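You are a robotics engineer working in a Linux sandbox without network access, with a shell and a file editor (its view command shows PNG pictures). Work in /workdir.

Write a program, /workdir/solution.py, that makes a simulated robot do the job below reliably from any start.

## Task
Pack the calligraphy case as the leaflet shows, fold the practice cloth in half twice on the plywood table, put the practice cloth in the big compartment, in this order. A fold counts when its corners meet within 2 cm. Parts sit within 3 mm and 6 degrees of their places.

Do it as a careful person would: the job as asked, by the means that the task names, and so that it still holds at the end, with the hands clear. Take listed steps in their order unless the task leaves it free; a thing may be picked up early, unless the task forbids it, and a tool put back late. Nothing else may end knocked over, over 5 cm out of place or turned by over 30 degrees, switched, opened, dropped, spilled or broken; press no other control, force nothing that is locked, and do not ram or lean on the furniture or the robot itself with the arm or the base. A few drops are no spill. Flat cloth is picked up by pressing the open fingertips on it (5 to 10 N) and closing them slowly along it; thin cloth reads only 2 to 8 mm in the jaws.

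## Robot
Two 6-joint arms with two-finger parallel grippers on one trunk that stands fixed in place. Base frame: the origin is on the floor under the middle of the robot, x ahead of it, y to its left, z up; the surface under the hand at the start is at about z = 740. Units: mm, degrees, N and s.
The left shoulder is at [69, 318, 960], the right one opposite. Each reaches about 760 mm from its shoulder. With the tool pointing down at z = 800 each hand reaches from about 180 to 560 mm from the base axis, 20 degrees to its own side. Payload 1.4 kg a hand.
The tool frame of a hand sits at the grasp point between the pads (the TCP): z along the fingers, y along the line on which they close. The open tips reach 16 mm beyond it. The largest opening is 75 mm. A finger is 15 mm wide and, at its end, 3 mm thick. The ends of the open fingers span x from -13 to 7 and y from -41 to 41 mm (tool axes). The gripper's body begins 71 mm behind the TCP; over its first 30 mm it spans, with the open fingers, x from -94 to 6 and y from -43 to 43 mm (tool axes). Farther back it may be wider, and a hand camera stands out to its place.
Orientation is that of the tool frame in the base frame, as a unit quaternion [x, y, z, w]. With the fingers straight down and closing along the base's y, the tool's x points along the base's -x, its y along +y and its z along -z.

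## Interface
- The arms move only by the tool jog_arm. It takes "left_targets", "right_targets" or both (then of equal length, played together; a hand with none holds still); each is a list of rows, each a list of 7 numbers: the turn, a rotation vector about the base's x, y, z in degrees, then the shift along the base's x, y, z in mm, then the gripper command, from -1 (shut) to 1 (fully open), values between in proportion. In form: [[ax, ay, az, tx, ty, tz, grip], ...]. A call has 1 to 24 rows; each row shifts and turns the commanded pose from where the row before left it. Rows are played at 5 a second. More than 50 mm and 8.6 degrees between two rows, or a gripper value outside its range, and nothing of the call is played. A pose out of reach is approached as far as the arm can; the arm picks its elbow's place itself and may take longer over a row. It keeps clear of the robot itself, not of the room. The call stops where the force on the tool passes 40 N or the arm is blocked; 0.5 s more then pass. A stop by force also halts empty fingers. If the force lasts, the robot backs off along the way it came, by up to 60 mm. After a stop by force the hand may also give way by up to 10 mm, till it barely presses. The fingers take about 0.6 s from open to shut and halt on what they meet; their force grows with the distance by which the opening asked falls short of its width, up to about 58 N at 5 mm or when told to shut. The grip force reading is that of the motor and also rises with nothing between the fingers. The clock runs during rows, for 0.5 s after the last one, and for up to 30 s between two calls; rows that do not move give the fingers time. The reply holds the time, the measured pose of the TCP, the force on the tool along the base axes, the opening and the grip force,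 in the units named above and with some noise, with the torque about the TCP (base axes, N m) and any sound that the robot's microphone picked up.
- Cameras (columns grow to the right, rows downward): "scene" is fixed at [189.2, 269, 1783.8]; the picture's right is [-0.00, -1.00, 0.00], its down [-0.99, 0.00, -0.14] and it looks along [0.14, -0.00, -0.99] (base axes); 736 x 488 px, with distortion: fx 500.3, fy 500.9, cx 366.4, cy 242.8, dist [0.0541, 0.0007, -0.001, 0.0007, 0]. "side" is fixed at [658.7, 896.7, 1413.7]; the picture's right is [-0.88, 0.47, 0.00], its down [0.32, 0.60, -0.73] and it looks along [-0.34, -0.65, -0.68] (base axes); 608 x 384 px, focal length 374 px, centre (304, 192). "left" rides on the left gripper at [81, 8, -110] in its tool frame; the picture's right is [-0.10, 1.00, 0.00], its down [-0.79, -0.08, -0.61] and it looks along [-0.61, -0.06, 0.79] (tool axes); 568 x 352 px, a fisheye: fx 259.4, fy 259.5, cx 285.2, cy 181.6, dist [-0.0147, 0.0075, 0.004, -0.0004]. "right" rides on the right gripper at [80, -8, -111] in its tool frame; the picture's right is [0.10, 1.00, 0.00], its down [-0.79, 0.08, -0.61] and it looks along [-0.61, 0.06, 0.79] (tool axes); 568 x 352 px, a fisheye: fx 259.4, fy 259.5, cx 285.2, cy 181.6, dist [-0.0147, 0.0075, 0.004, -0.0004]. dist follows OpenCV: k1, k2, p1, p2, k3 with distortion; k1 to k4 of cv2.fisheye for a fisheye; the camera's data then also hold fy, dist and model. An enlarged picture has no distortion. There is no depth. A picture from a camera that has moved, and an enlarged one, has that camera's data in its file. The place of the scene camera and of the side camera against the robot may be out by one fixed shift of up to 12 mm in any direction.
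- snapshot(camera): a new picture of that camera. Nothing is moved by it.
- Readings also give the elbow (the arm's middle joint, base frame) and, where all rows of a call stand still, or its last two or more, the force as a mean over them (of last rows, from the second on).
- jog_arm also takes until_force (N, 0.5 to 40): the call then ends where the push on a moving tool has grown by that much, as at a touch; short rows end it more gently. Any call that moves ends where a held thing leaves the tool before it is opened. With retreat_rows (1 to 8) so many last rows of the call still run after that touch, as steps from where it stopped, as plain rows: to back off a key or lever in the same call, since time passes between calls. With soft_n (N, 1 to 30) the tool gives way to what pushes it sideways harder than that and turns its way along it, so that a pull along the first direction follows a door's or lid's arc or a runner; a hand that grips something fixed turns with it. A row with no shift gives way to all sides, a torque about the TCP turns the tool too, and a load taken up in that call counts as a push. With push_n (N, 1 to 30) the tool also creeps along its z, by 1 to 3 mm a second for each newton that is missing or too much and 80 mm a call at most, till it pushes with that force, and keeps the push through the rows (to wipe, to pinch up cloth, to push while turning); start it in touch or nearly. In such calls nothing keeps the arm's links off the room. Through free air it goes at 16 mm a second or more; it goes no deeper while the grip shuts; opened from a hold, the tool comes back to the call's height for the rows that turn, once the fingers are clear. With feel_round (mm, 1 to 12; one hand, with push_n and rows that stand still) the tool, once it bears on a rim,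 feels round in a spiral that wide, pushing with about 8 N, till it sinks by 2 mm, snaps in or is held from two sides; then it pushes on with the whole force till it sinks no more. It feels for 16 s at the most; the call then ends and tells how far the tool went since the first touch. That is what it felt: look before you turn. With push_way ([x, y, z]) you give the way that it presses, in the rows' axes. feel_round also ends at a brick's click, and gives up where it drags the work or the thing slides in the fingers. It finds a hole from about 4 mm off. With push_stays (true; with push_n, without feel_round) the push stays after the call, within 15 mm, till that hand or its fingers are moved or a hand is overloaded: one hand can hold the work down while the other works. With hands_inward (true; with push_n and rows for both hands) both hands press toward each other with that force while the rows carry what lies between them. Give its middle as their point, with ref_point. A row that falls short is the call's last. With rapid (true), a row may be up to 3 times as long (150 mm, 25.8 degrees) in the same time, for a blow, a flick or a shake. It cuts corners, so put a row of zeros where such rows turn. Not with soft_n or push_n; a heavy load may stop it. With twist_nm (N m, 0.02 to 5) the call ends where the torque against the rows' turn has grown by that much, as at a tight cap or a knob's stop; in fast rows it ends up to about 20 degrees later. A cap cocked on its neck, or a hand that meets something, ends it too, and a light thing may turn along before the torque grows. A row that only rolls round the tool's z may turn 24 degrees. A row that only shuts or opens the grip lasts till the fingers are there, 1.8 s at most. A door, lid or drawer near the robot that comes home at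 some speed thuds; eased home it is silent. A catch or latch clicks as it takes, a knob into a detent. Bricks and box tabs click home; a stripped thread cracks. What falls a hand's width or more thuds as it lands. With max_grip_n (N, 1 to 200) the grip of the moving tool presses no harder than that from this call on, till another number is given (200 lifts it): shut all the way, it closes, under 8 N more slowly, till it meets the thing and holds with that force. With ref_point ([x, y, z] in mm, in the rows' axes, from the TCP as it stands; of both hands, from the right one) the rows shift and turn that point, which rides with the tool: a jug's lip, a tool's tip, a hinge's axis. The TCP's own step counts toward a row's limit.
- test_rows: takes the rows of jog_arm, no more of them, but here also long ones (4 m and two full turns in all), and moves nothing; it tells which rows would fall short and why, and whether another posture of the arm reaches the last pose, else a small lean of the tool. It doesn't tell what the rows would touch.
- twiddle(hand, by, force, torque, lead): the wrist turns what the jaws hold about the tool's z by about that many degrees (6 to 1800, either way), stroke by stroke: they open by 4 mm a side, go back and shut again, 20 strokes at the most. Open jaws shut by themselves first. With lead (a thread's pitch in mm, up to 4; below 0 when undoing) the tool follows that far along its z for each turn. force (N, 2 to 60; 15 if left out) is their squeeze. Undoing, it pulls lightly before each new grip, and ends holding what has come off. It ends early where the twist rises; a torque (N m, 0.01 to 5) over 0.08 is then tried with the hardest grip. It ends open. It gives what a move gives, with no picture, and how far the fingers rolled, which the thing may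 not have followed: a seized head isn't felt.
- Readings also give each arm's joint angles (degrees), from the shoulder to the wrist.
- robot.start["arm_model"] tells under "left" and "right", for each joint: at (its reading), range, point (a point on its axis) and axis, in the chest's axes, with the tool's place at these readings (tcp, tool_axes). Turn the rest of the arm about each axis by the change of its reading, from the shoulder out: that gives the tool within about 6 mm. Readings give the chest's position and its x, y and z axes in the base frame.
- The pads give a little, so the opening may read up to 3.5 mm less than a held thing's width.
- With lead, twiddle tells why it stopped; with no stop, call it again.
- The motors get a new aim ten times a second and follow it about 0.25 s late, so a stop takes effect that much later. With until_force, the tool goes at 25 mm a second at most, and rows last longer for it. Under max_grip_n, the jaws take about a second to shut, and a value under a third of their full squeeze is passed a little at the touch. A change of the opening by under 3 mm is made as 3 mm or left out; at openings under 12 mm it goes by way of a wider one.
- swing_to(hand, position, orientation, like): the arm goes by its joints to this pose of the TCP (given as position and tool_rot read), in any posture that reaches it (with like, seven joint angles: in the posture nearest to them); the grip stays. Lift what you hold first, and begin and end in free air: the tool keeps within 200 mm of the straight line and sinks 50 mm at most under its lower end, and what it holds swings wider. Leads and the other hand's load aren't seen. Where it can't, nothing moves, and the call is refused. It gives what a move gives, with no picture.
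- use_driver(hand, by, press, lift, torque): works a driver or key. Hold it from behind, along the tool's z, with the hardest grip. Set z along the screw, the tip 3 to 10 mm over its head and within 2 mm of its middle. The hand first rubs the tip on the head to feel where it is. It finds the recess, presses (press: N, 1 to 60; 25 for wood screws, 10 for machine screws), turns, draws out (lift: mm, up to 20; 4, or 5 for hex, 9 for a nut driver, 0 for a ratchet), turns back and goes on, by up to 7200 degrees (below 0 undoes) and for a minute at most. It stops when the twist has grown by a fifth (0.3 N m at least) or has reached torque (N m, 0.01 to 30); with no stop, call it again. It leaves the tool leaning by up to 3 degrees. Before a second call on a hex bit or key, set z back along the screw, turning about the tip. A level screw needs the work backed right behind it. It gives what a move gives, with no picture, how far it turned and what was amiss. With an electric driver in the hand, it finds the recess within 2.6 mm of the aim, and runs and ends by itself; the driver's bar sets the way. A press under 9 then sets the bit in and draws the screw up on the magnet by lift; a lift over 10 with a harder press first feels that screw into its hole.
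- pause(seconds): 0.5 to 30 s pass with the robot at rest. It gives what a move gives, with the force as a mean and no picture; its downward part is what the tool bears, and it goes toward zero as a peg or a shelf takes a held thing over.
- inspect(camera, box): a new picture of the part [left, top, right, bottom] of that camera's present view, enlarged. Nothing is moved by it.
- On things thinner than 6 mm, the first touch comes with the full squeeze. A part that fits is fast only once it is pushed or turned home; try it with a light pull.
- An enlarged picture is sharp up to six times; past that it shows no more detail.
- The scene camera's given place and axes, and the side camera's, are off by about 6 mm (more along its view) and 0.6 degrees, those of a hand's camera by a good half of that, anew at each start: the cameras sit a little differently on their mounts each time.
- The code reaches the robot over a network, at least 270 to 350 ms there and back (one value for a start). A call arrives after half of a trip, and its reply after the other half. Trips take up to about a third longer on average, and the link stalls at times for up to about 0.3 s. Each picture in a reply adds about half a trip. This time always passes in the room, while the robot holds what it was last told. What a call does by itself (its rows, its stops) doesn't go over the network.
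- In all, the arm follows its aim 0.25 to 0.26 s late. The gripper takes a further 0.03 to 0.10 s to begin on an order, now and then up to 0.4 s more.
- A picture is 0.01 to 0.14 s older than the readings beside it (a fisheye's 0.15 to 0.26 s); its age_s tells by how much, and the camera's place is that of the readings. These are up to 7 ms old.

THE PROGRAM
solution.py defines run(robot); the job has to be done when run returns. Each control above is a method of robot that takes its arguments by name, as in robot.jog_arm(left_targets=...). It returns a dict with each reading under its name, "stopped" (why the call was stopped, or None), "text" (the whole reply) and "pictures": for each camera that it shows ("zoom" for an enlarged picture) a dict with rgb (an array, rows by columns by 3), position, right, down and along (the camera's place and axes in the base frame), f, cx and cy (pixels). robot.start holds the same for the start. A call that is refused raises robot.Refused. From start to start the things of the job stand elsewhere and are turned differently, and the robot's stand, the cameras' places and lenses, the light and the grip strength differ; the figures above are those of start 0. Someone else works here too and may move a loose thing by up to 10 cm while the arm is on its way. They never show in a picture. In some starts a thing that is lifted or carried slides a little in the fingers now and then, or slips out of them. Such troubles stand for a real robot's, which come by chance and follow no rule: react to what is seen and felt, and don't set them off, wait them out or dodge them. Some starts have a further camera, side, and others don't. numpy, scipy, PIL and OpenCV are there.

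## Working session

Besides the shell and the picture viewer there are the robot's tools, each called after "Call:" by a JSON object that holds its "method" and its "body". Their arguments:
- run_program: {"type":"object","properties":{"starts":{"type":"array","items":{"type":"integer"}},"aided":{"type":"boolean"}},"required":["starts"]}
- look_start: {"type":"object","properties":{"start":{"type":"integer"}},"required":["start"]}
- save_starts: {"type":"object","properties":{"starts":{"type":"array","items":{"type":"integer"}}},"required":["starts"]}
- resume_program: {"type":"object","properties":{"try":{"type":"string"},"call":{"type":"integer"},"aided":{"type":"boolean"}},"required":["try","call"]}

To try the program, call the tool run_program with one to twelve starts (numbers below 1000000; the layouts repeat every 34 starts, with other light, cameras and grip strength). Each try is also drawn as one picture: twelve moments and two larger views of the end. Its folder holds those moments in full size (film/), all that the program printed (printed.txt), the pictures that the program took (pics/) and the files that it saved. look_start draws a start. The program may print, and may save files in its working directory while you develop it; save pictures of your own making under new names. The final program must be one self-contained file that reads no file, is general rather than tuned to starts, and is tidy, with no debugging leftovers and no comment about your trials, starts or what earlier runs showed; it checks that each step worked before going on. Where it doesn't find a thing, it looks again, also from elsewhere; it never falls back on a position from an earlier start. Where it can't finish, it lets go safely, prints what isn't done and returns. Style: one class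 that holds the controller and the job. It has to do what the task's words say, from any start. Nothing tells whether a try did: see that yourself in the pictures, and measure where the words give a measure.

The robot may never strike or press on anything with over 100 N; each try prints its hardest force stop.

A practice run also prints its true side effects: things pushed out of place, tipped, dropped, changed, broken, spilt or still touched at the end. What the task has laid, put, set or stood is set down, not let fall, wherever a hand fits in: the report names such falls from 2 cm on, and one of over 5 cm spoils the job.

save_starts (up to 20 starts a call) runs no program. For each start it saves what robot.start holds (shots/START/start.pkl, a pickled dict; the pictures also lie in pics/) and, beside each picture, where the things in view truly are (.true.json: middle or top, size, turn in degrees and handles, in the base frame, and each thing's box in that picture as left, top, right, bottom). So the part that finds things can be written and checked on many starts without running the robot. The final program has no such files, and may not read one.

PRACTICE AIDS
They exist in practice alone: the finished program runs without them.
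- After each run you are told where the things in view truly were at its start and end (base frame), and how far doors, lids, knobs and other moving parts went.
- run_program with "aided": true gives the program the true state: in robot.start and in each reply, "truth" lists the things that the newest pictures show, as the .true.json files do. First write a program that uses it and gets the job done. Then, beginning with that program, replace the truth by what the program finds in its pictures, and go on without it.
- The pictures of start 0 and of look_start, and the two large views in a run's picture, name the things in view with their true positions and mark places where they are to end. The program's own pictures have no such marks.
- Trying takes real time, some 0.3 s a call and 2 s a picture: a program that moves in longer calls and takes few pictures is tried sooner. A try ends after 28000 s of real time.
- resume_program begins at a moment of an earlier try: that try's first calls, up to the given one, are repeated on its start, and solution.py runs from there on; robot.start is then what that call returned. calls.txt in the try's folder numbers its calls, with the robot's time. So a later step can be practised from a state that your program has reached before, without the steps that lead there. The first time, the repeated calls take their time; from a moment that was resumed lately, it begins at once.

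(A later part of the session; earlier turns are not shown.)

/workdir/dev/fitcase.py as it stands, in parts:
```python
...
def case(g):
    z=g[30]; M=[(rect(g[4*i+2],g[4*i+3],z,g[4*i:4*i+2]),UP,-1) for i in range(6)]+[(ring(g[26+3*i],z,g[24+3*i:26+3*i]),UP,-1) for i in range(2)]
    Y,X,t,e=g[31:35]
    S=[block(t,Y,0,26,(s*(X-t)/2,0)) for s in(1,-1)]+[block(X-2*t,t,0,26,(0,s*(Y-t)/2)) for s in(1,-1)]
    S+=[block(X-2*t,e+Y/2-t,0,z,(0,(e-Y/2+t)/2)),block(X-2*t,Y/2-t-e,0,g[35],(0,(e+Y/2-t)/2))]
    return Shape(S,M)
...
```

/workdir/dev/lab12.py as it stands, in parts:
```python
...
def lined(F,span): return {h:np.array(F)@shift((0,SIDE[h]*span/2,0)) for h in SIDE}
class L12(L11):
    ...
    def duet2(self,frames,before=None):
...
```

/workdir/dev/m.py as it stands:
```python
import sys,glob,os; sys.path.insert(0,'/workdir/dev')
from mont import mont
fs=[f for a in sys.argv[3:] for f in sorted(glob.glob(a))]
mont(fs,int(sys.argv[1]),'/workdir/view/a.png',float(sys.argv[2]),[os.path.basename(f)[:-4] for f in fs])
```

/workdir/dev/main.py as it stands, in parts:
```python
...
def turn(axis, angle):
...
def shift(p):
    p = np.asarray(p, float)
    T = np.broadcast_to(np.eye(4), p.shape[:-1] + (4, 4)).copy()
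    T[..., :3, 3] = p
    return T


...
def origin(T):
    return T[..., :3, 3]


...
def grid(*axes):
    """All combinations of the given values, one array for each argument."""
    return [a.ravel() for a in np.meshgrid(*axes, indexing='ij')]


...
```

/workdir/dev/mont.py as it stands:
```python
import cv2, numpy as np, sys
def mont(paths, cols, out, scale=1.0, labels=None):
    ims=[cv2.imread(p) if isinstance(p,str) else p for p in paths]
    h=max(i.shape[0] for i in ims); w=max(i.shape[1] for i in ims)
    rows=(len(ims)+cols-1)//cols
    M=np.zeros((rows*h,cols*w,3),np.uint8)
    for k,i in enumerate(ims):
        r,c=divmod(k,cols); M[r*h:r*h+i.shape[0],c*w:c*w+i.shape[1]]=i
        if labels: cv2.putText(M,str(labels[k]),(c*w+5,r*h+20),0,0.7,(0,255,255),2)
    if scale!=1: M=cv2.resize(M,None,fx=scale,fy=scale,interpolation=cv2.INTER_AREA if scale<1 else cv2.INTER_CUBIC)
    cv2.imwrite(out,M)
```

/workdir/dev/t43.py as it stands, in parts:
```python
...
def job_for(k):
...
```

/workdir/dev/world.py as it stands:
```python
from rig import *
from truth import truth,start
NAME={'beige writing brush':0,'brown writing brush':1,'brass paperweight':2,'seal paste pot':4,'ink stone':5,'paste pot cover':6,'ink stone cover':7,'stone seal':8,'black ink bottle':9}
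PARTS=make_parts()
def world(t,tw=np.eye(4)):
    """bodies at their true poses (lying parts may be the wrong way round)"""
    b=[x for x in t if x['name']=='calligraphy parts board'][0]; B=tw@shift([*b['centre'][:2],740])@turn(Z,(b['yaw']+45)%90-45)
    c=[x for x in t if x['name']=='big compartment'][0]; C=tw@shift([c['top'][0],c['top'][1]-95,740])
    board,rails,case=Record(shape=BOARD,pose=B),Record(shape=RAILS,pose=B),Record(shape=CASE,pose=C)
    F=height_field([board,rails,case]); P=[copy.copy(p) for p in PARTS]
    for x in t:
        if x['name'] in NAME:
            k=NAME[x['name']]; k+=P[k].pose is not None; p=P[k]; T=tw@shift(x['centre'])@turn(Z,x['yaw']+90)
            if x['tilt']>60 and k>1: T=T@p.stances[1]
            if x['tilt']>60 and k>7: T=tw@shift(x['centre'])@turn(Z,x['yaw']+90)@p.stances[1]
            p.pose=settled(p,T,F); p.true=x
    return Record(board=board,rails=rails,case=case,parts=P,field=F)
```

Call:
{"method": "run_program", "body": {"starts": [3,37,71,105,139,173,207,241], "aided": true}}

```text
start 3: the program ran to its end; ended at 291 s after 147 calls; force stops 0; side effects: none; picture: runs/034_start3/film.png
truly, at the start (base frame, mm): beige writing brush middle [413.0, 528.0, 764.0], turned -90.0 degrees; brass paperweight middle [498.0, 610.0, 749.0], turned -85.0 degrees; brown writing brush middle [413.0, 488.0, 764.0], turned -90.0 degrees; brass paperweight middle [529.0, 567.0, 758.0], turned -81.0 degrees; ink stone middle [238.0, 375.0, 758.0], turned -5.0 degrees; black ink bottle middle [486.0, 443.0, 782.0], turned -90.0 degrees; stone seal middle [558.0, 520.0, 777.0], turned 13.0 degrees; seal paste pot middle [512.0, 383.0, 760.0], turned 121.0 degrees; ink stone cover middle [408.0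, 405.0, 757.0], turned -90.0 degrees; paste pot cover middle [548.0, 467.0, 763.0], turned -90.0 degrees; practice cloth middle [414.0, 170.0, 741.0], its own corners [[240.0, 314.0, 741.0], [237.0, 40.0, 741.0], [580.0, 32.0, 741.0], [583.0, 305.0, 741.0]], 100% lying open; plywood table top [598.0, 155.0, 740.0], turned 90.0 degrees; big compartment top [398.0, -95.0, 744.0], turned -90.0 degrees; calligraphy case middle [398.0, -190.0, 753.0], turned -90.0 degrees; calligraphy parts board middle [413.0, 475.0, 750.0], turned -90.0 degrees
truly, at the end (base frame, mm): beige writing brush middle [413.0, 528.0, 764.0], turned -90.0 degrees; brass paperweight middle [498.0, 610.0, 749.0], turned -85.0 degrees; brown writing brush middle [413.0, 488.0, 764.0], turned -90.0 degrees; brass paperweight middle [529.0, 567.0, 758.0], turned -81.0 degrees; ink stone middle [238.0, 375.0, 758.0], turned -5.0 degrees; black ink bottle middle [486.0, 443.0, 782.0], turned -90.0 degrees; stone seal middle [558.0, 520.0, 777.0], turned 13.0 degrees; seal paste pot middle [512.0, 383.0, 760.0], turned 121.0 degrees; ink stone cover middle [408.0, 405.0, 757.0], turned -90.0 degrees; paste pot cover middle [548.0, 467.0, 763.0], turned -90.0 degrees; practice cloth middle [437.0, 88.0, 749.0], its own corners [[479.0, 218.0, 742.0], [475.0, 176.0, 741.0], [430.0, 45.0, 741.0], [566.0, 64.0, 741.0]], 36% lying open; plywood table top [598.0, 155.0, 740.0], turned 90.0 degrees; big compartment top [398.0, -95.0, 744.0], turned -90.0 degrees; letter rail middle [371.0, -602.0, 759.0], turned -90.0 degrees; blue letter tile middle [438.0, -539.0, 780.0], turned -90.0 degrees; orange letter tile middle [438.0, -581.0, 780.0], turned -90.0 degrees

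start 37: the program ran to its end; ended at 278 s after 138 calls; force stops 0; side effects: none; picture: runs/034_start37/film.png
truly, at the start (base frame, mm): beige writing brush middle [413.0, 528.0, 764.0], turned -90.0 degrees; brass paperweight middle [498.0, 610.0, 749.0], turned -85.0 degrees; brown writing brush middle [413.0, 488.0, 764.0], turned -90.0 degrees; brass paperweight middle [529.0, 567.0, 758.0], turned -81.0 degrees; ink stone middle [238.0, 375.0, 758.0], turned -5.0 degrees; black ink bottle middle [486.0, 443.0, 782.0], turned -90.0 degrees; stone seal middle [558.0, 520.0, 777.0], turned 13.0 degrees; seal paste pot middle [512.0, 383.0, 760.0], turned 121.0 degrees; ink stone cover middle [408.0, 405.0, 757.0], turned -90.0 degrees; paste pot cover middle [548.0, 467.0, 763.0], turned -90.0 degrees; practice cloth middle [414.0, 170.0, 741.0], its own corners [[240.0, 314.0, 741.0], [237.0, 40.0, 741.0], [580.0, 32.0, 741.0], [583.0, 305.0, 741.0]], 100% lying open; plywood table top [598.0, 155.0, 740.0], turned 90.0 degrees; big compartment top [398.0, -95.0, 744.0], turned -90.0 degrees; calligraphy parts board middle [413.0, 475.0, 750.0], turned -90.0 degrees; calligraphy case middle [398.0, -190.0, 753.0], turned -90.0 degrees
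truly, at the end (base frame, mm): beige writing brush middle [413.0, 528.0, 764.0], turned -90.0 degrees; brass paperweight middle [498.0, 610.0, 749.0], turned -85.0 degrees; brown writing brush middle [413.0, 488.0, 764.0], turned -90.0 degrees; brass paperweight middle [529.0, 567.0, 758.0], turned -81.0 degrees; ink stone middle [238.0, 375.0, 758.0], turned -5.0 degrees; black ink bottle middle [486.0, 443.0, 782.0], turned -90.0 degrees; stone seal middle [558.0, 520.0, 777.0], turned 13.0 degrees; seal paste pot middle [512.0, 383.0, 760.0], turned 121.0 degrees; ink stone cover middle [408.0, 405.0, 757.0], turned -90.0 degrees; paste pot cover middle [548.0, 467.0, 763.0], turned -90.0 degrees; practice cloth middle [427.0, 90.0, 748.0], its own corners [[468.0, 220.0, 741.0], [460.0, 187.0, 741.0], [421.0, 70.0, 741.0], [557.0, 47.0, 741.0]], 37% lying open; plywood table top [598.0, 155.0, 740.0], turned 90.0 degrees; big compartment top [398.0, -95.0, 744.0], turned -90.0 degrees; letter rail middle [371.0, -602.0, 759.0], turned -90.0 degrees; blue letter tile middle [438.0, -539.0, 780.0], turned -90.0 degrees; orange letter tile middle [438.0, -581.0, 780.0], turned -90.0 degrees

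start 71: the program ran to its end; ended at 284 s after 136 calls; force stops 0; side effects: none; picture: runs/034_start71/film.png
truly, at the start (base frame, mm): beige writing brush middle [413.0, 528.0, 764.0], turned -90.0 degrees; brass paperweight middle [498.0, 610.0, 749.0], turned -85.0 degrees; brown writing brush middle [413.0, 488.0, 764.0], turned -90.0 degrees; brass paperweight middle [529.0, 567.0, 758.0], turned -81.0 degrees; ink stone middle [238.0, 375.0, 758.0], turned -5.0 degrees; black ink bottle middle [486.0, 443.0, 782.0], turned -90.0 degrees; stone seal middle [558.0, 520.0, 777.0], turned 13.0 degrees; seal paste pot middle [512.0, 383.0, 760.0], turned 121.0 degrees; ink stone cover middle [408.0, 405.0, 757.0], turned -90.0 degrees; paste pot cover middle [548.0, 467.0, 763.0], turned -90.0 degrees; practice cloth middle [414.0, 169.0, 741.0], its own corners [[240.0, 314.0, 741.0], [237.0, 40.0, 741.0], [580.0, 32.0, 741.0], [583.0, 305.0, 741.0]], 100% lying open; plywood table top [598.0, 155.0, 740.0], turned 90.0 degrees; big compartment top [398.0, -95.0, 744.0], turned -90.0 degrees; calligraphy parts board middle [413.0, 475.0, 750.0], turned -90.0 degrees; calligraphy case middle [398.0, -190.0, 753.0], turned -90.0 degrees
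truly, at the end (base frame, mm): beige writing brush middle [413.0, 528.0, 764.0], turned -90.0 degrees; brass paperweight middle [498.0, 610.0, 749.0], turned -85.0 degrees; brown writing brush middle [413.0, 488.0, 764.0], turned -90.0 degrees; brass paperweight middle [529.0, 567.0, 758.0], turned -81.0 degrees; ink stone middle [238.0, 375.0, 758.0], turned -5.0 degrees; black ink bottle middle [486.0, 443.0, 782.0], turned -90.0 degrees; stone seal middle [558.0, 520.0, 777.0], turned 13.0 degrees; seal paste pot middle [512.0, 383.0, 760.0], turned 121.0 degrees; ink stone cover middle [408.0, 405.0, 757.0], turned -90.0 degrees; paste pot cover middle [548.0, 467.0, 763.0], turned -90.0 degrees; practice cloth middle [464.0, 189.0, 751.0], its own corners [[441.0, 304.0, 741.0], [477.0, 267.0, 741.0], [470.0, 291.0, 741.0], [473.0, 280.0, 744.0]], 26% lying open; plywood table top [598.0, 155.0, 740.0], turned 90.0 degrees; big compartment top [398.0, -95.0, 744.0], turned -90.0 degrees; letter rail middle [371.0, -602.0, 759.0], turned -90.0 degrees; blue letter tile middle [438.0, -539.0, 780.0], turned -90.0 degrees; orange letter tile middle [438.0, -581.0, 780.0], turned -90.0 degrees

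start 105: the program ran to its end; ended at 156 s after 80 calls; force stops 0; side effects: none; picture: runs/034_start105/film.png
truly, at the start (base frame, mm): beige writing brush middle [413.0, 528.0, 764.0], turned -90.0 degrees; brass paperweight middle [498.0, 610.0, 749.0], turned -85.0 degrees; brown writing brush middle [413.0, 488.0, 764.0], turned -90.0 degrees; brass paperweight middle [529.0, 567.0, 758.0], turned -81.0 degrees; ink stone middle [238.0, 375.0, 758.0], turned -5.0 degrees; black ink bottle middle [486.0, 443.0, 782.0], turned -90.0 degrees; stone seal middle [558.0, 520.0, 777.0], turned 13.0 degrees; seal paste pot middle [512.0, 383.0, 760.0], turned 121.0 degrees; ink stone cover middle [408.0, 405.0, 757.0], turned -90.0 degrees; paste pot cover middle [548.0, 467.0, 763.0], turned -90.0 degrees; practice cloth middle [414.0, 169.0, 741.0], its own corners [[240.0, 314.0, 741.0], [237.0, 40.0, 741.0], [580.0, 32.0, 741.0], [583.0, 305.0, 741.0]], 100% lying open; plywood table top [598.0, 155.0, 740.0], turned 90.0 degrees; big compartment top [398.0, -95.0, 744.0], turned -90.0 degrees; calligraphy parts board middle [413.0, 475.0, 750.0], turned -90.0 degrees; calligraphy case middle [398.0, -190.0, 753.0], turned -90.0 degrees
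truly, at the end (base frame, mm): beige writing brush middle [413.0, 528.0, 764.0], turned -90.0 degrees; brass paperweight middle [498.0, 610.0, 749.0], turned -85.0 degrees; brown writing brush middle [413.0, 488.0, 764.0], turned -90.0 degrees; brass paperweight middle [529.0, 567.0, 758.0], turned -81.0 degrees; ink stone middle [238.0, 375.0, 758.0], turned -5.0 degrees; black ink bottle middle [486.0, 443.0, 782.0], turned -90.0 degrees; stone seal middle [558.0, 520.0, 777.0], turned 13.0 degrees; seal paste pot middle [512.0, 383.0, 760.0], turned 121.0 degrees; ink stone cover middle [408.0, 405.0, 757.0], turned -90.0 degrees; paste pot cover middle [548.0, 467.0, 763.0], turned -90.0 degrees; practice cloth middle [377.0, 168.0, 742.0], its own corners [[510.0, 264.0, 742.0], [238.0, 231.0, 743.0], [233.0, 237.0, 741.0], [505.0, 263.0, 741.0]], 54% lying open; plywood table top [598.0, 155.0, 740.0], turned 90.0 degrees; big compartment top [398.0, -95.0, 744.0], turned -90.0 degrees; letter rail middle [371.0, -602.0, 759.0], turned -90.0 degrees; blue letter tile middle [438.0, -539.0, 780.0], turned -90.0 degrees; orange letter tile middle [438.0, -581.0, 780.0], turned -90.0 degrees
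FAILED RuntimeError('no plan')

start 139: the program ran to its end; ended at 282 s after 140 calls; force stops 0; side effects: none; picture: runs/034_start139/film.png
truly, at the start (base frame, mm): beige writing brush middle [413.0, 528.0, 764.0], turned -90.0 degrees; brass paperweight middle [498.0, 610.0, 749.0], turned -85.0 degrees; brown writing brush middle [413.0, 488.0, 764.0], turned -90.0 degrees; brass paperweight middle [529.0, 567.0, 758.0], turned -81.0 degrees; ink stone middle [238.0, 375.0, 758.0], turned -5.0 degrees; black ink bottle middle [486.0, 443.0, 782.0], turned -90.0 degrees; stone seal middle [558.0, 520.0, 777.0], turned 13.0 degrees; seal paste pot middle [512.0, 383.0, 760.0], turned 121.0 degrees; ink stone cover middle [408.0, 405.0, 757.0], turned -90.0 degrees; paste pot cover middle [548.0, 467.0, 763.0], turned -90.0 degrees; practice cloth middle [414.0, 169.0, 741.0], its own corners [[240.0, 314.0, 741.0], [237.0, 40.0, 741.0], [580.0, 32.0, 741.0], [583.0, 305.0, 741.0]], 100% lying open; plywood table top [598.0, 155.0, 740.0], turned 90.0 degrees; big compartment top [398.0, -95.0, 744.0], turned -90.0 degrees; calligraphy parts board middle [413.0, 475.0, 750.0], turned -90.0 degrees; calligraphy case middle [398.0, -190.0, 753.0], turned -90.0 degrees
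truly, at the end (base frame, mm): beige writing brush middle [413.0, 528.0, 764.0], turned -90.0 degrees; brass paperweight middle [498.0, 610.0, 749.0], turned -85.0 degrees; brown writing brush middle [413.0, 488.0, 764.0], turned -90.0 degrees; brass paperweight middle [529.0, 567.0, 758.0], turned -81.0 degrees; ink stone middle [238.0, 375.0, 758.0], turned -5.0 degrees; black ink bottle middle [486.0, 443.0, 782.0], turned -90.0 degrees; stone seal middle [558.0, 520.0, 777.0], turned 13.0 degrees; seal paste pot middle [512.0, 383.0, 760.0], turned 121.0 degrees; ink stone cover middle [408.0, 405.0, 757.0], turned -90.0 degrees; paste pot cover middle [548.0, 467.0, 763.0], turned -90.0 degrees; practice cloth middle [430.0, 91.0, 749.0], its own corners [[472.0, 216.0, 743.0], [448.0, 162.0, 741.0], [426.0, 53.0, 741.0], [550.0, 91.0, 741.0]], 35% lying open; plywood table top [598.0, 155.0, 740.0], turned 90.0 degrees; big compartment top [398.0, -95.0, 744.0], turned -90.0 degrees; letter rail middle [371.0, -602.0, 759.0], turned -90.0 degrees; blue letter tile middle [438.0, -539.0, 780.0], turned -90.0 degrees; orange letter tile middle [438.0, -581.0, 780.0], turned -90.0 degrees

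start 173: the program ran to its end; ended at 297 s after 146 calls; force stops 0; side effects: none; picture: runs/034_start173/film.png
truly, at the start (base frame, mm): beige writing brush middle [413.0, 528.0, 764.0], turned -90.0 degrees; brass paperweight middle [498.0, 610.0, 749.0], turned -85.0 degrees; brown writing brush middle [413.0, 488.0, 764.0], turned -90.0 degrees; brass paperweight middle [529.0, 567.0, 758.0], turned -81.0 degrees; ink stone middle [238.0, 375.0, 758.0], turned -5.0 degrees; black ink bottle middle [486.0, 443.0, 782.0], turned -90.0 degrees; stone seal middle [558.0, 520.0, 777.0], turned 13.0 degrees; seal paste pot middle [512.0, 383.0, 760.0], turned 121.0 degrees; ink stone cover middle [408.0, 405.0, 757.0], turned -90.0 degrees; paste pot cover middle [548.0, 467.0, 763.0], turned -90.0 degrees; practice cloth middle [414.0, 169.0, 741.0], its own corners [[240.0, 314.0, 741.0], [237.0, 40.0, 741.0], [580.0, 32.0, 741.0], [583.0, 305.0, 741.0]], 100% lying open; plywood table top [598.0, 155.0, 740.0], turned 90.0 degrees; big compartment top [398.0, -95.0, 744.0], turned -90.0 degrees; calligraphy case middle [398.0, -190.0, 753.0], turned -90.0 degrees; calligraphy parts board middle [413.0, 475.0, 750.0], turned -90.0 degrees
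truly, at the end (base frame, mm): beige writing brush middle [413.0, 528.0, 764.0], turned -90.0 degrees; brass paperweight middle [498.0, 610.0, 749.0], turned -85.0 degrees; brown writing brush middle [413.0, 488.0, 764.0], turned -90.0 degrees; brass paperweight middle [529.0, 567.0, 758.0], turned -81.0 degrees; ink stone middle [238.0, 375.0, 758.0], turned -5.0 degrees; black ink bottle middle [486.0, 443.0, 782.0], turned -90.0 degrees; stone seal middle [558.0, 520.0, 777.0], turned 13.0 degrees; seal paste pot middle [512.0, 383.0, 760.0], turned 121.0 degrees; ink stone cover middle [408.0, 405.0, 757.0], turned -90.0 degrees; paste pot cover middle [548.0, 467.0, 763.0], turned -90.0 degrees; practice cloth middle [415.0, 133.0, 747.0], its own corners [[481.0, 224.0, 746.0], [471.0, 205.0, 741.0], [476.0, 208.0, 742.0], [488.0, 217.0, 744.0]], 28% lying open; plywood table top [598.0, 155.0, 740.0], turned 90.0 degrees; big compartment top [398.0, -95.0, 744.0], turned -90.0 degrees; letter rail middle [371.0, -602.0, 759.0], turned -90.0 degrees; blue letter tile middle [438.0, -539.0, 780.0], turned -90.0 degrees; orange letter tile middle [438.0, -581.0, 780.0], turned -90.0 degrees

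start 207: the program ran to its end; ended at 316 s after 156 calls; force stops 0; side effects: none; picture: runs/034_start207/film.png
truly, at the start (base frame, mm): beige writing brush middle [413.0, 528.0, 764.0], turned -90.0 degrees; brass paperweight middle [498.0, 610.0, 749.0], turned -85.0 degrees; brown writing brush middle [413.0, 488.0, 764.0], turned -90.0 degrees; brass paperweight middle [529.0, 567.0, 758.0], turned -81.0 degrees; ink stone middle [238.0, 375.0, 758.0], turned -5.0 degrees; black ink bottle middle [486.0, 443.0, 782.0], turned -90.0 degrees; stone seal middle [558.0, 520.0, 777.0], turned 13.0 degrees; seal paste pot middle [512.0, 383.0, 760.0], turned 121.0 degrees; ink stone cover middle [408.0, 405.0, 757.0], turned -90.0 degrees; paste pot cover middle [548.0, 467.0, 763.0], turned -90.0 degrees; practice cloth middle [414.0, 169.0, 741.0], its own corners [[240.0, 314.0, 741.0], [237.0, 40.0, 741.0], [580.0, 32.0, 741.0], [583.0, 305.0, 741.0]], 100% lying open; plywood table top [598.0, 155.0, 740.0], turned 90.0 degrees; big compartment top [398.0, -95.0, 744.0], turned -90.0 degrees; calligraphy parts board middle [413.0, 475.0, 750.0], turned -90.0 degrees; calligraphy case middle [398.0, -190.0, 753.0], turned -90.0 degrees
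truly, at the end (base frame, mm): beige writing brush middle [413.0, 528.0, 764.0], turned -90.0 degrees; brass paperweight middle [498.0, 610.0, 749.0], turned -85.0 degrees; brown writing brush middle [413.0, 488.0, 764.0], turned -90.0 degrees; brass paperweight middle [529.0, 567.0, 758.0], turned -81.0 degrees; ink stone middle [238.0, 375.0, 758.0], turned -5.0 degrees; black ink bottle middle [486.0, 443.0, 782.0], turned -90.0 degrees; stone seal middle [558.0, 520.0, 777.0], turned 13.0 degrees; seal paste pot middle [512.0, 383.0, 760.0], turned 121.0 degrees; ink stone cover middle [408.0, 405.0, 757.0], turned -90.0 degrees; paste pot cover middle [548.0, 467.0, 763.0], turned -90.0 degrees; practice cloth middle [430.0, 137.0, 747.0], its own corners [[505.0, 226.0, 743.0], [475.0, 194.0, 741.0], [492.0, 207.0, 741.0], [505.0, 231.0, 741.0]], 31% lying open; plywood table top [598.0, 155.0, 740.0], turned 90.0 degrees; big compartment top [398.0, -95.0, 744.0], turned -90.0 degrees; letter rail middle [371.0, -602.0, 759.0], turned -90.0 degrees; blue letter tile middle [438.0, -539.0, 780.0], turned -90.0 degrees; orange letter tile middle [438.0, -581.0, 780.0], turned -90.0 degrees

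start 241: the program ran to its end; ended at 300 s after 147 calls; force stops 0; side effects: none; picture: runs/034_start241/film.png
truly, at the start (base frame, mm): beige writing brush middle [413.0, 528.0, 764.0], turned -90.0 degrees; brass paperweight middle [498.0, 610.0, 749.0], turned -85.0 degrees; brown writing brush middle [413.0, 488.0, 764.0], turned -90.0 degrees; brass paperweight middle [529.0, 567.0, 758.0], turned -81.0 degrees; ink stone middle [238.0, 375.0, 758.0], turned -5.0 degrees; black ink bottle middle [486.0, 443.0, 782.0], turned -90.0 degrees; stone seal middle [558.0, 520.0, 777.0], turned 13.0 degrees; seal paste pot middle [512.0, 383.0, 760.0], turned 121.0 degrees; ink stone cover middle [408.0, 405.0, 757.0], turned -90.0 degrees; paste pot cover middle [548.0, 467.0, 763.0], turned -90.0 degrees; practice cloth middle [414.0, 169.0, 741.0], its own corners [[240.0, 314.0, 741.0], [237.0, 40.0, 741.0], [580.0, 32.0, 741.0], [583.0, 305.0, 741.0]], 100% lying open; plywood table top [598.0, 155.0, 740.0], turned 90.0 degrees; big compartment top [398.0, -95.0, 744.0], turned -90.0 degrees; calligraphy parts board middle [413.0, 475.0, 750.0], turned -90.0 degrees; calligraphy case middle [398.0, -190.0, 753.0], turned -90.0 degrees
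truly, at the end (base frame, mm): beige writing brush middle [413.0, 528.0, 764.0], turned -90.0 degrees; brass paperweight middle [498.0, 610.0, 749.0], turned -85.0 degrees; brown writing brush middle [413.0, 488.0, 764.0], turned -90.0 degrees; brass paperweight middle [529.0, 567.0, 758.0], turned -81.0 degrees; ink stone middle [238.0, 375.0, 758.0], turned -5.0 degrees; black ink bottle middle [486.0, 443.0, 782.0], turned -90.0 degrees; stone seal middle [558.0, 520.0, 777.0], turned 13.0 degrees; seal paste pot middle [512.0, 383.0, 760.0], turned 121.0 degrees; ink stone cover middle [408.0, 405.0, 757.0], turned -90.0 degrees; paste pot cover middle [548.0, 467.0, 763.0], turned -90.0 degrees; practice cloth middle [451.0, 63.0, 755.0], its own corners [[538.0, 50.0, 779.0], [432.0, 133.0, 741.0], [415.0, 83.0, 741.0], [544.0, 38.0, 745.0]], 23% lying open; plywood table top [598.0, 155.0, 740.0], turned 90.0 degrees; big compartment top [398.0, -95.0, 744.0], turned -90.0 degrees; letter rail middle [371.0, -602.0, 759.0], turned -90.0 degrees; blue letter tile middle [438.0, -539.0, 780.0], turned -90.0 degrees; orange letter tile middle [438.0, -581.0, 780.0], turned -90.0 degrees
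```

```bash
cd /workdir; for s in 3 37 71 105 139 173 207 241; do echo "== $s"; grep '##' runs/034_start$s/log.txt | cut -c19- | grep -v "^steep \[\|^f1 pinch\|^f1 hang" | sed 's/np.int64//g' | cut -c1-170; done; python dev/m.py 6 0.55 runs/034_start{3,37,71,173,207}/x*_f2{open_right,shut_right,shut_left,hang_right,hang_left,}.png
```

```text
== 3
pinch (50, 10) open [50.1, 50.1] gaps L,R [2.3, 2.3] x R,L before [-0.7  0.7] after [-4.1  0.6] span 238
hang [138,131,177,163] [[8,-3],[14,-4]] lean {'l': '[30,10,20]', 'r': '[-40,-20,-10]'}
ep [-15,-29] y0 [[7,2],[-5,1]] edge [-9,-19,-24,-3]
ep [-11,-30] y0 [[-1,7],[-2,7]] edge [-3,-21,-23,-5]
free [[-1,7],[-2,7]]
lean 45 inner 18 edges -11.5 5 161.0 gaps L,R [2.0, 1.8] x R,L [5.2 0.4] span 140 ((90), (-90)) [0,0,0,0]
g [121,118,139,140] [[8,81],[-139,-50],[-44,67]]
n40 hang [[18,88],[-137,-49],[-28,69]] end [[-43,143],[-147,-6],[-56,94]] roll [40,40]
g70 hang [[2,123],[-141,-36],[-43,93]] end [[-42,157],[-145,10],[-72,96]] roll [65,35]
g40 hang [[1,123],[-142,-37],[-50,91]] end [[-32,136],[-142,-19],[-73,86]] roll [40,35]
n70 hang [[-4,122],[-141,-41],[-55,92]] end [[-67,158],[-137,-8],[-77,115]] roll [70,40]
free [[-86,154],[-136,-18],[-90,113]]
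== 37
pinch (50, 10) open [49.9, 49.9] gaps L,R [2.2, 2.2] x R,L before [0.8 0.1] after [-0.4 -1.2] span 239
hang [133,127,175,168] [[7,0],[13,-1]] lean {'l': '[10,0,20]', 'r': '[-50,-19,-10]'}
ep [-15,-29] y0 [[0,4],[-9,4]] edge [-11,-20,-29,-11]
free [[0,4],[-9,5]]
lean 30 inner 18 edges -10.5 8 162.0 gaps L,R [1.9, 2.2] x R,L [ 8.9 -3.8] span 138 ((-90), (-90)) [0,0,0,0]
g [121,120,140,140] [[-33,79],[-158,-30],[-58,80]]
n40 hang [[-14,86],[-155,-30],[-44,86]] end [[-55,156],[-156,22],[-71,125]] roll [40,40]
g70 hang [[-31,132],[-159,5],[-49,114]] end [[-63,172],[-164,42],[-75,140]] roll [70,45]
g40 hang [[-18,158],[-144,21],[-47,143]] end [[-45,179],[-136,30],[-69,151]] roll [40,40]
n70 hang [[-29,120],[-159,-13],[-52,105]] end [[-68,177],[-135,28],[-79,145]] roll [70,50]
free [[-89,173],[-136,23],[-97,140]]
== 71
pinch (50, 10) open [49.9, 49.9] gaps L,R [2.9, 2.9] x R,L before [ 2.3 -0.3] after [-1.8 -1.3] span 238
hang [133,130,175,168] [[5,2],[29,1]] lean {'l': '[10,0,20]', 'r': '[-50,-19,-10]'}
ep [-15,-29] y0 [[-4,6],[-5,6]] edge [-7,-21,-26,-11]
free [[-4,6],[-6,4]]
lean 0 inner 3 edges -12.0 7 162.0 gaps L,R [2.9, 0.0] x R,L [-2.6 -1.9] span 154 ((-90), (90)) [25,0,25,0]
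g [92,112,114,119] [[-39,17],[3,9],[-3,2]]
n40 hang [[-5,38],[0,5],[-11,-4]] end [[-34,28],[-13,15],[-8,-1]] roll [45,40]
g70 hang [[-6,24],[-1,11],[-8,-6]] end [[-31,26],[-4,14],[3,-5]] roll [70,45]
g40 hang [[5,30],[-22,5],[-5,-9]] end [[-31,30],[-12,15],[-5,-12]] roll [40,35]
n70 hang [[-12,21],[-2,6],[11,-14]] end [[-32,22],[-3,11],[4,-13]] roll [70,40]
free [[-32,24],[-3,11],[4,-13]]
== 105
pinch (50, 10) open [50.0, 50.0] gaps L,R [2.4, 2.4] x R,L before [0.9 1.7] after [-0.3  0.2] span 238
hang [137,130,173,167] [[9,0],[18,1]] lean {'l': '[29,0,20]', 'r': '[-40,-19,-10]'}
ep [-15,-29] y0 [[5,6],[1,5]] edge [-5,-20,-19,0]
ep [-12,-27] y0 [[0,5],[-7,4]] edge [-2,-14,-21,-2]
free [[0,5],[-7,4]]
== 139
pinch (50, 10) open [50.2, 50.2] gaps L,R [2.3, 2.3] x R,L before [1.6 0.2] after [-0.8 -0.8] span 239
hang [138,127,175,168] [[3,-4],[15,-4]] lean {'l': '[10,10,20]', 'r': '[-50,-20,-10]'}
ep [-15,-29] y0 [[-7,6],[-5,6]] edge [-6,-22,-27,-13]
free [[-7,6],[-5,6]]
lean 45 inner 24 edges -13.0 7 161.0 gaps L,R [1.9, 1.9] x R,L [6.6 1.9] span 132 ((90), (-90)) [0,0,0,0]
g [124,123,141,141] [[-2,66],[-111,-59],[-21,51]]
n40 hang [[15,78],[-108,-61],[-16,59]] end [[-35,93],[-127,-48],[-51,63]] roll [40,40]
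g70 hang [[35,94],[-119,-48],[-35,68]] end [[-51,121],[-129,-24],[-86,75]] roll [65,35]
g40 hang [[10,113],[-119,-29],[-52,89]] end [[-56,134],[-146,-17],[-93,86]] roll [40,35]
n70 hang [[24,113],[-117,-34],[-49,85]] end [[-53,125],[-122,-33],[-84,76]] roll [70,40]
free [[-79,124],[-124,-39],[-103,70]]
== 173
pinch (50, 10) open [50.1, 50.1] gaps L,R [2.1, 2.4] x R,L before [0.8 0.8] after [-1.4  2. ] span 238
hang [134,129,174,169] [[17,4],[14,2]] lean {'l': '[20,0,20]', 'r': '[-40,-19,-10]'}
ep [-15,-29] y0 [[7,3],[0,2]] edge [-16,-23,-24,-10]
ep [-11,-28] y0 [[-1,7],[-3,6]] edge [-8,-22,-25,-9]
free [[-2,7],[-2,7]]
lean 0 inner 9 edges -10.0 6 163.0 gaps L,R [3.3, 1.8] x R,L [-1.2 -2.4] span 150 ((-90), (90)) [25,0,25,0]
g [122,118,125,124] [[4,-4],[-13,1],[-14,-7]]
n40 hang [[3,-3],[-10,0],[-13,-9]] end [[0,-3],[-4,-12],[-23,-13]] roll [40,35]
g70 hang [[4,0],[-21,-5],[-23,-17]] end [[-2,0],[-9,-14],[-20,-21]] roll [65,45]
g40 hang [[2,-4],[-20,2],[-23,-13]] end [[-2,-3],[-8,-9],[-24,-13]] roll [45,30]
n70 hang [[10,4],[-15,3],[-17,-7]] end [[-8,6],[-12,-9],[-16,-13]] roll [70,40]
free [[-7,7],[-12,-9],[-17,-12]]
== 207
pinch (50, 10) open [50.0, 50.0] gaps L,R [2.2, 2.6] x R,L before [0.3 0.8] after [-3.3 -1.1] span 237
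hang [134,126,175,166] [[3,0],[9,-2]] lean {'l': '[10,10,20]', 'r': '[-50,-20,-10]'}
ep [-15,-29] y0 [[-29,-2],[-6,1]] edge [32,-20,-26,3]
ep [-27,-30] y0 [[23,1],[-6,-1]] edge [-19,-24,-30,4]
ep [-16,-32] y0 [[5,5],[-5,3]] edge [-5,-22,-27,0]
free [[4,5],[-5,3]]
lean 45 inner 12 edges -9.0 5 163.0 gaps L,R [2.2, 1.9] x R,L [4.1 0.5] span 147 ((90), (-90)) [0,0,0,0]
g [115,113,121,119] [[8,-5],[-18,-3],[-20,-19]]
n40 hang [[8,-4],[-24,-4],[-24,-22]] end [[-6,-1],[-4,-32],[-33,-35]] roll [40,40]
g70 hang [[14,-2],[-4,-14],[-23,-33]] end [[3,-7],[-11,-28],[-26,-44]] roll [65,35]
g40 hang [[16,-5],[2,-8],[-16,-27]] end [[2,-7],[-14,-28],[-33,-38]] roll [40,35]
n70 hang [[7,-4],[-5,-11],[-18,-31]] end [[0,-6],[-12,-25],[-30,-38]] roll [70,40]
free [[0,-5],[-13,-24],[-31,-37]]
== 241
pinch (50, 10) open [50.0, 50.0] gaps L,R [2.2, 2.2] x R,L before [-0.7 -0.3] after [-1.9  1.1] span 238
hang [135,148,158,168] [[9,22],[6,21]] lean {'l': '[20,0,20]', 'r': '[-40,-19,-10]'}
ep [-15,-29] y0 [[-31,21],[-10,23]] edge [23,1,-9,-7]
ep [-28,-32] y0 [[-1,24],[-5,24]] edge [-11,-2,-7,-12]
free [[-1,24],[-5,24]]
lean 35 inner 24 edges -10.5 -14 151.0 gaps L,R [0.0, 2.2] x R,L [4.5 9.5] span 142 ((90), (-90)) [0,0,0,0]
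g [142,142,142,142] [[22,16],[-90,-12],[-76,40]]
n40 hang [[21,19],[-84,-3],[-68,49]] end [[32,-8],[-113,9],[-91,54]] roll [40,40]
g70 hang [[25,11],[-107,9],[-84,61]] end [[22,-8],[-136,24],[-120,76]] roll [65,35]
g40 hang [[28,-37],[-114,15],[-98,71]] end [[19,3],[-142,29],[-120,82]] roll [40,35]
n70 hang [[18,-9],[-82,56],[-60,110]] end [[-11,12],[-125,53],[-105,102]] roll [70,40]
free [[-6,12],[-129,44],[-113,94]]
```

```bash
cd /workdir; f=""; for s in 3 71 173 207; do for t in f2open_left f2shut_left f2shut_right f2hang_right f2; do f="$f $(ls runs/034_start$s/x*_$t.png)"; done; done; python dev/m.py 5 0.62 $f; ls runs/034_start241/x0*
```

```text
runs/034_start241/x00_f1shut_left.png
runs/034_start241/x01_f1shut_right.png
runs/034_start241/x02_f1down_left.png
runs/034_start241/x03_f1down_right.png
runs/034_start241/x04_f1down_left.png
runs/034_start241/x05_f1down_right.png
runs/034_start241/x06_f1.png
runs/034_start241/x07_f2open_left.png
runs/034_start241/x08_f2open_right.png
runs/034_start241/x09_f2shut_left.png
```

View /workdir/view/a.png

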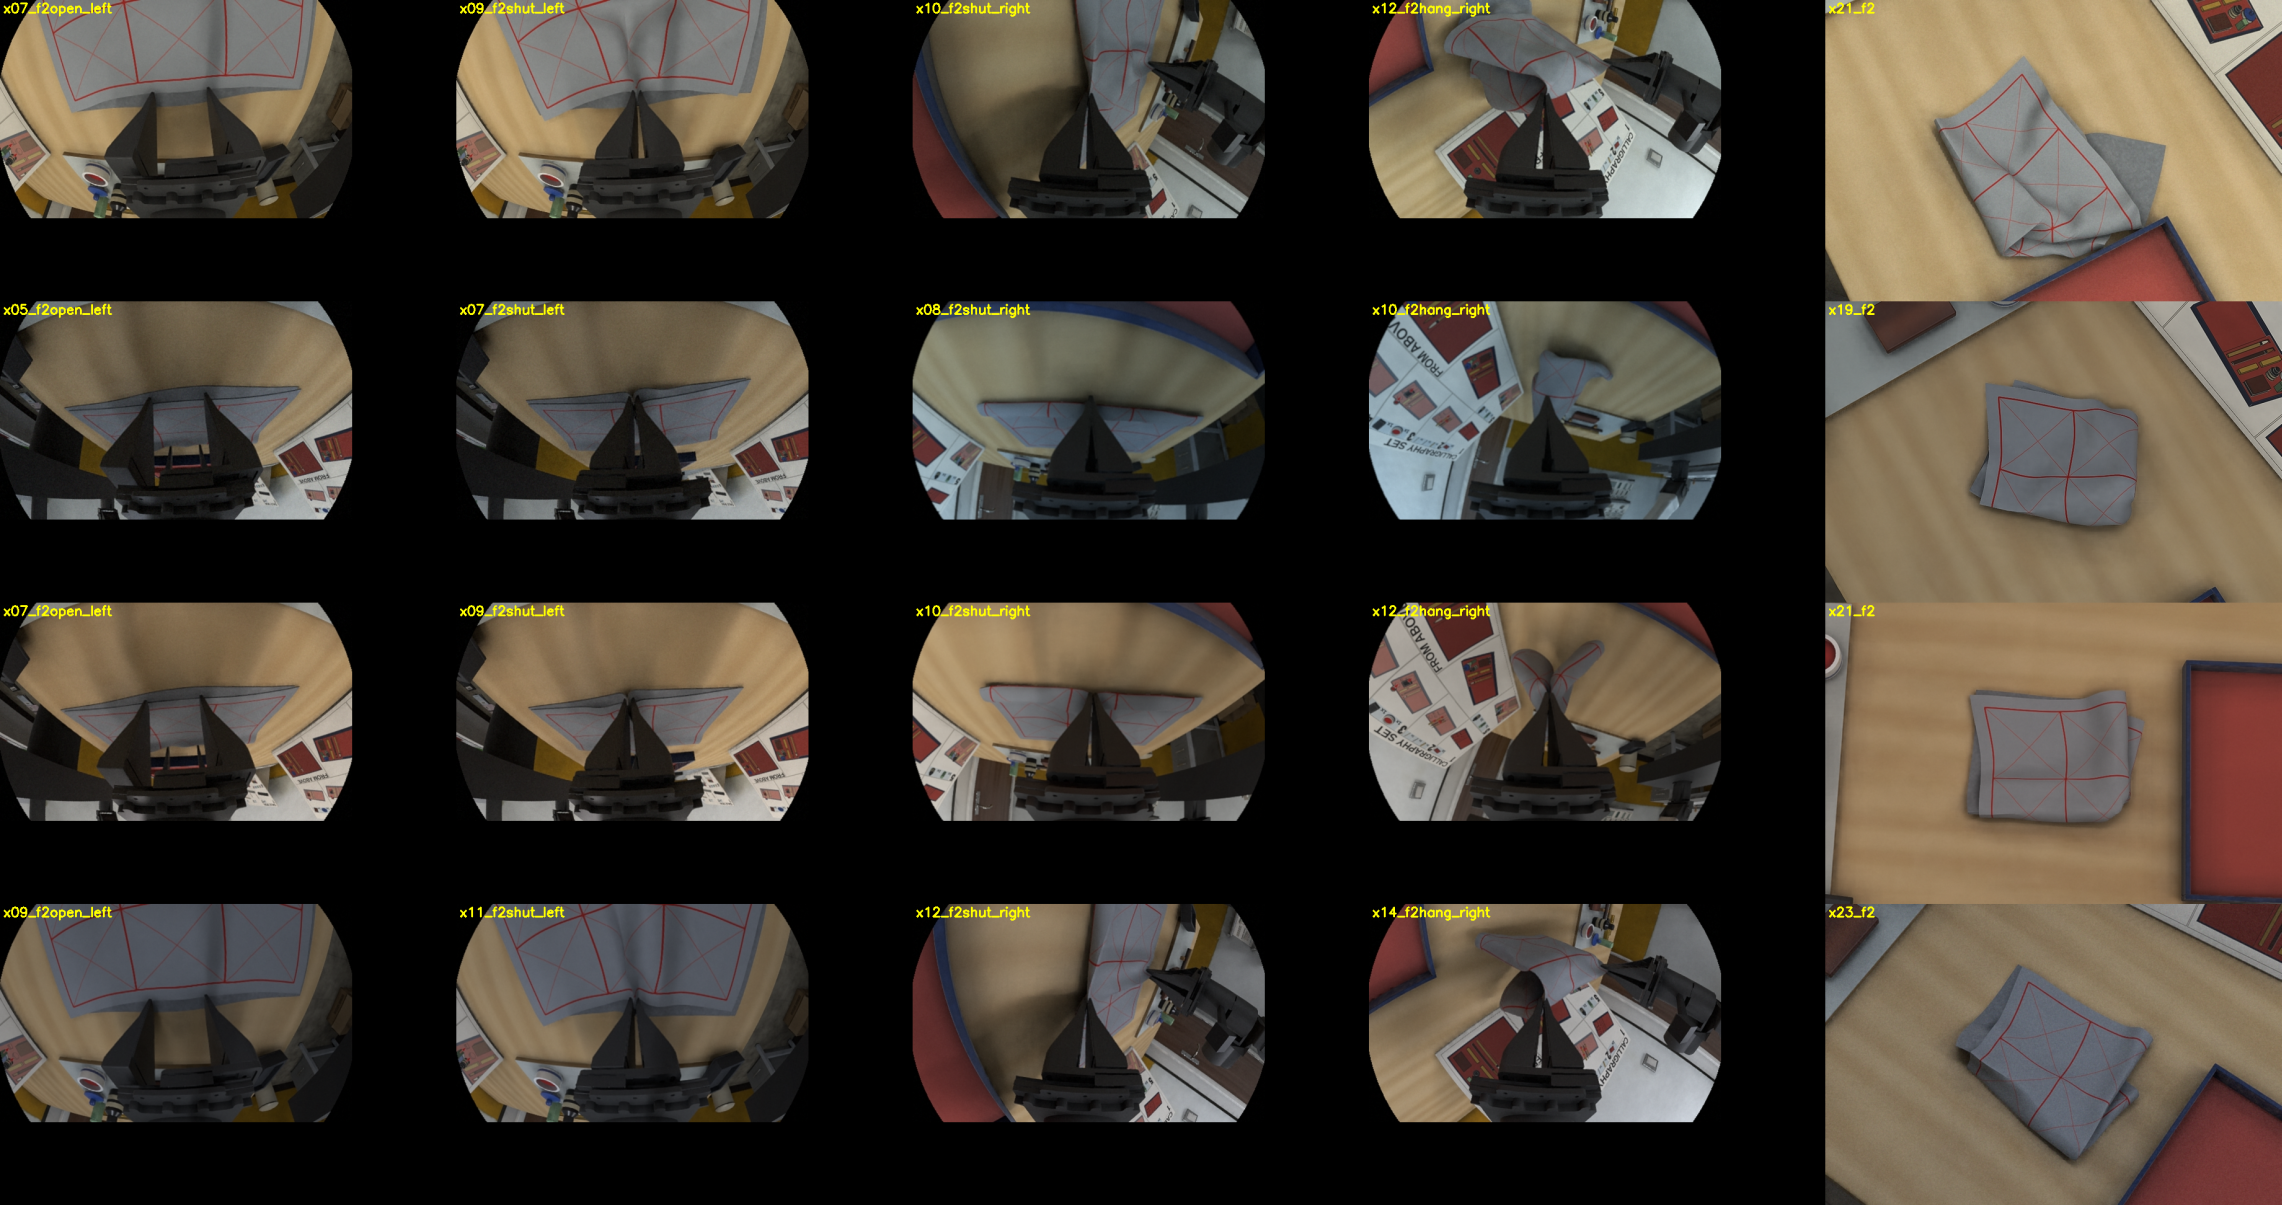

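```bash
cd /workdir; cat > dev/t70.py <<'EOF'
from lab12 import *
from t43 import job_for
j=job_for(3); j.__class__=L12
for k in (3,):
  for cy in (-290,-190,-90):
    j.case.pose=shift((398,cy,740))@shift(-origin(j.case.pose))@j.case.pose; j.board.pose=j.rails.pose=None
    for p in j.parts: p.pose=None
    for y in (300,):
      for x in (320,350,380,410,440):
        row=[]
        for yaw in (0,20,-20):
          E=shift((x,cy+y,741+8))@turn(Z,yaw)@turn(Y,-48); f=lined([E],150); best=None
          for sp in zip(*grid((90,-90),(90,-90))):
            p=j.duet2(f,Record(spins=sp,last=[(-20*np.sign(sp[0]),0),(20*np.sign(sp[1]),0)]))
            if best is None or p.cost<best.cost: best=p
          row.append(f'{best.cost:.0f}{c_(best.spins)}{c_(best.angles[0])}' if np.isfinite(best.cost) else '-')
        print(cy,y,x,' '.join(row))
EOF
cd dev; python t70.py
```

```text
-290 300 320 8[-90,90][25,15,25,15] 21[-90,90][15,25,40,15] 12[-90,90][35,5,15,25]
-290 300 350 5[-90,90][30,5,20,5] 8[-90,90][30,15,20,15] 5[-90,90][25,5,25,10]
-290 300 380 6[-90,90][35,5,15,0] 6[-90,90][30,5,20,15] 4[-90,90][25,5,25,5]
-290 300 410 6[-90,90][35,5,15,0] 6[-90,90][30,5,20,15] 4[-90,90][25,5,25,5]
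-290 300 440 6[-90,90][35,5,15,0] 6[-90,90][30,5,20,15] 4[-90,90][25,5,25,5]
-190 300 320 11[-90,90][20,20,30,15] 18[-90,90][20,25,30,20] 14[-90,90][30,10,15,25]
-190 300 350 8[-90,90][25,15,25,10] 13[-90,90][30,25,20,15] 5[-90,90][25,5,25,10]
-190 300 380 6[-90,90][35,10,15,0] 9[-90,90][30,15,20,15] 4[-90,90][25,5,25,5]
-190 300 410 6[-90,90][35,5,15,0] 6[-90,90][30,5,20,15] 4[-90,90][25,5,25,5]
-190 300 440 6[-90,90][35,5,15,0] 6[-90,90][30,5,20,15] 4[-90,90][25,5,25,5]
-90 300 320 10[90,90][-20,15,35,15] 19[-90,90][30,35,10,5] 21[90,90][-25,20,20,25]
-90 300 350 6[-90,90][30,15,20,5] 15[-90,90][35,30,10,5] 10[90,90][-20,15,35,15]
-90 300 380 7[-90,90][35,5,15,0] 12[-90,90][30,20,20,15] 8[90,90][-20,15,35,5]
-90 300 410 6[-90,90][35,5,15,0] 8[-90,90][30,15,20,15] 8[90,90][-20,15,35,5]
-90 300 440 6[-90,90][35,5,15,0] 6[-90,90][30,5,20,15] 8[90,90][-20,15,35,5]
```

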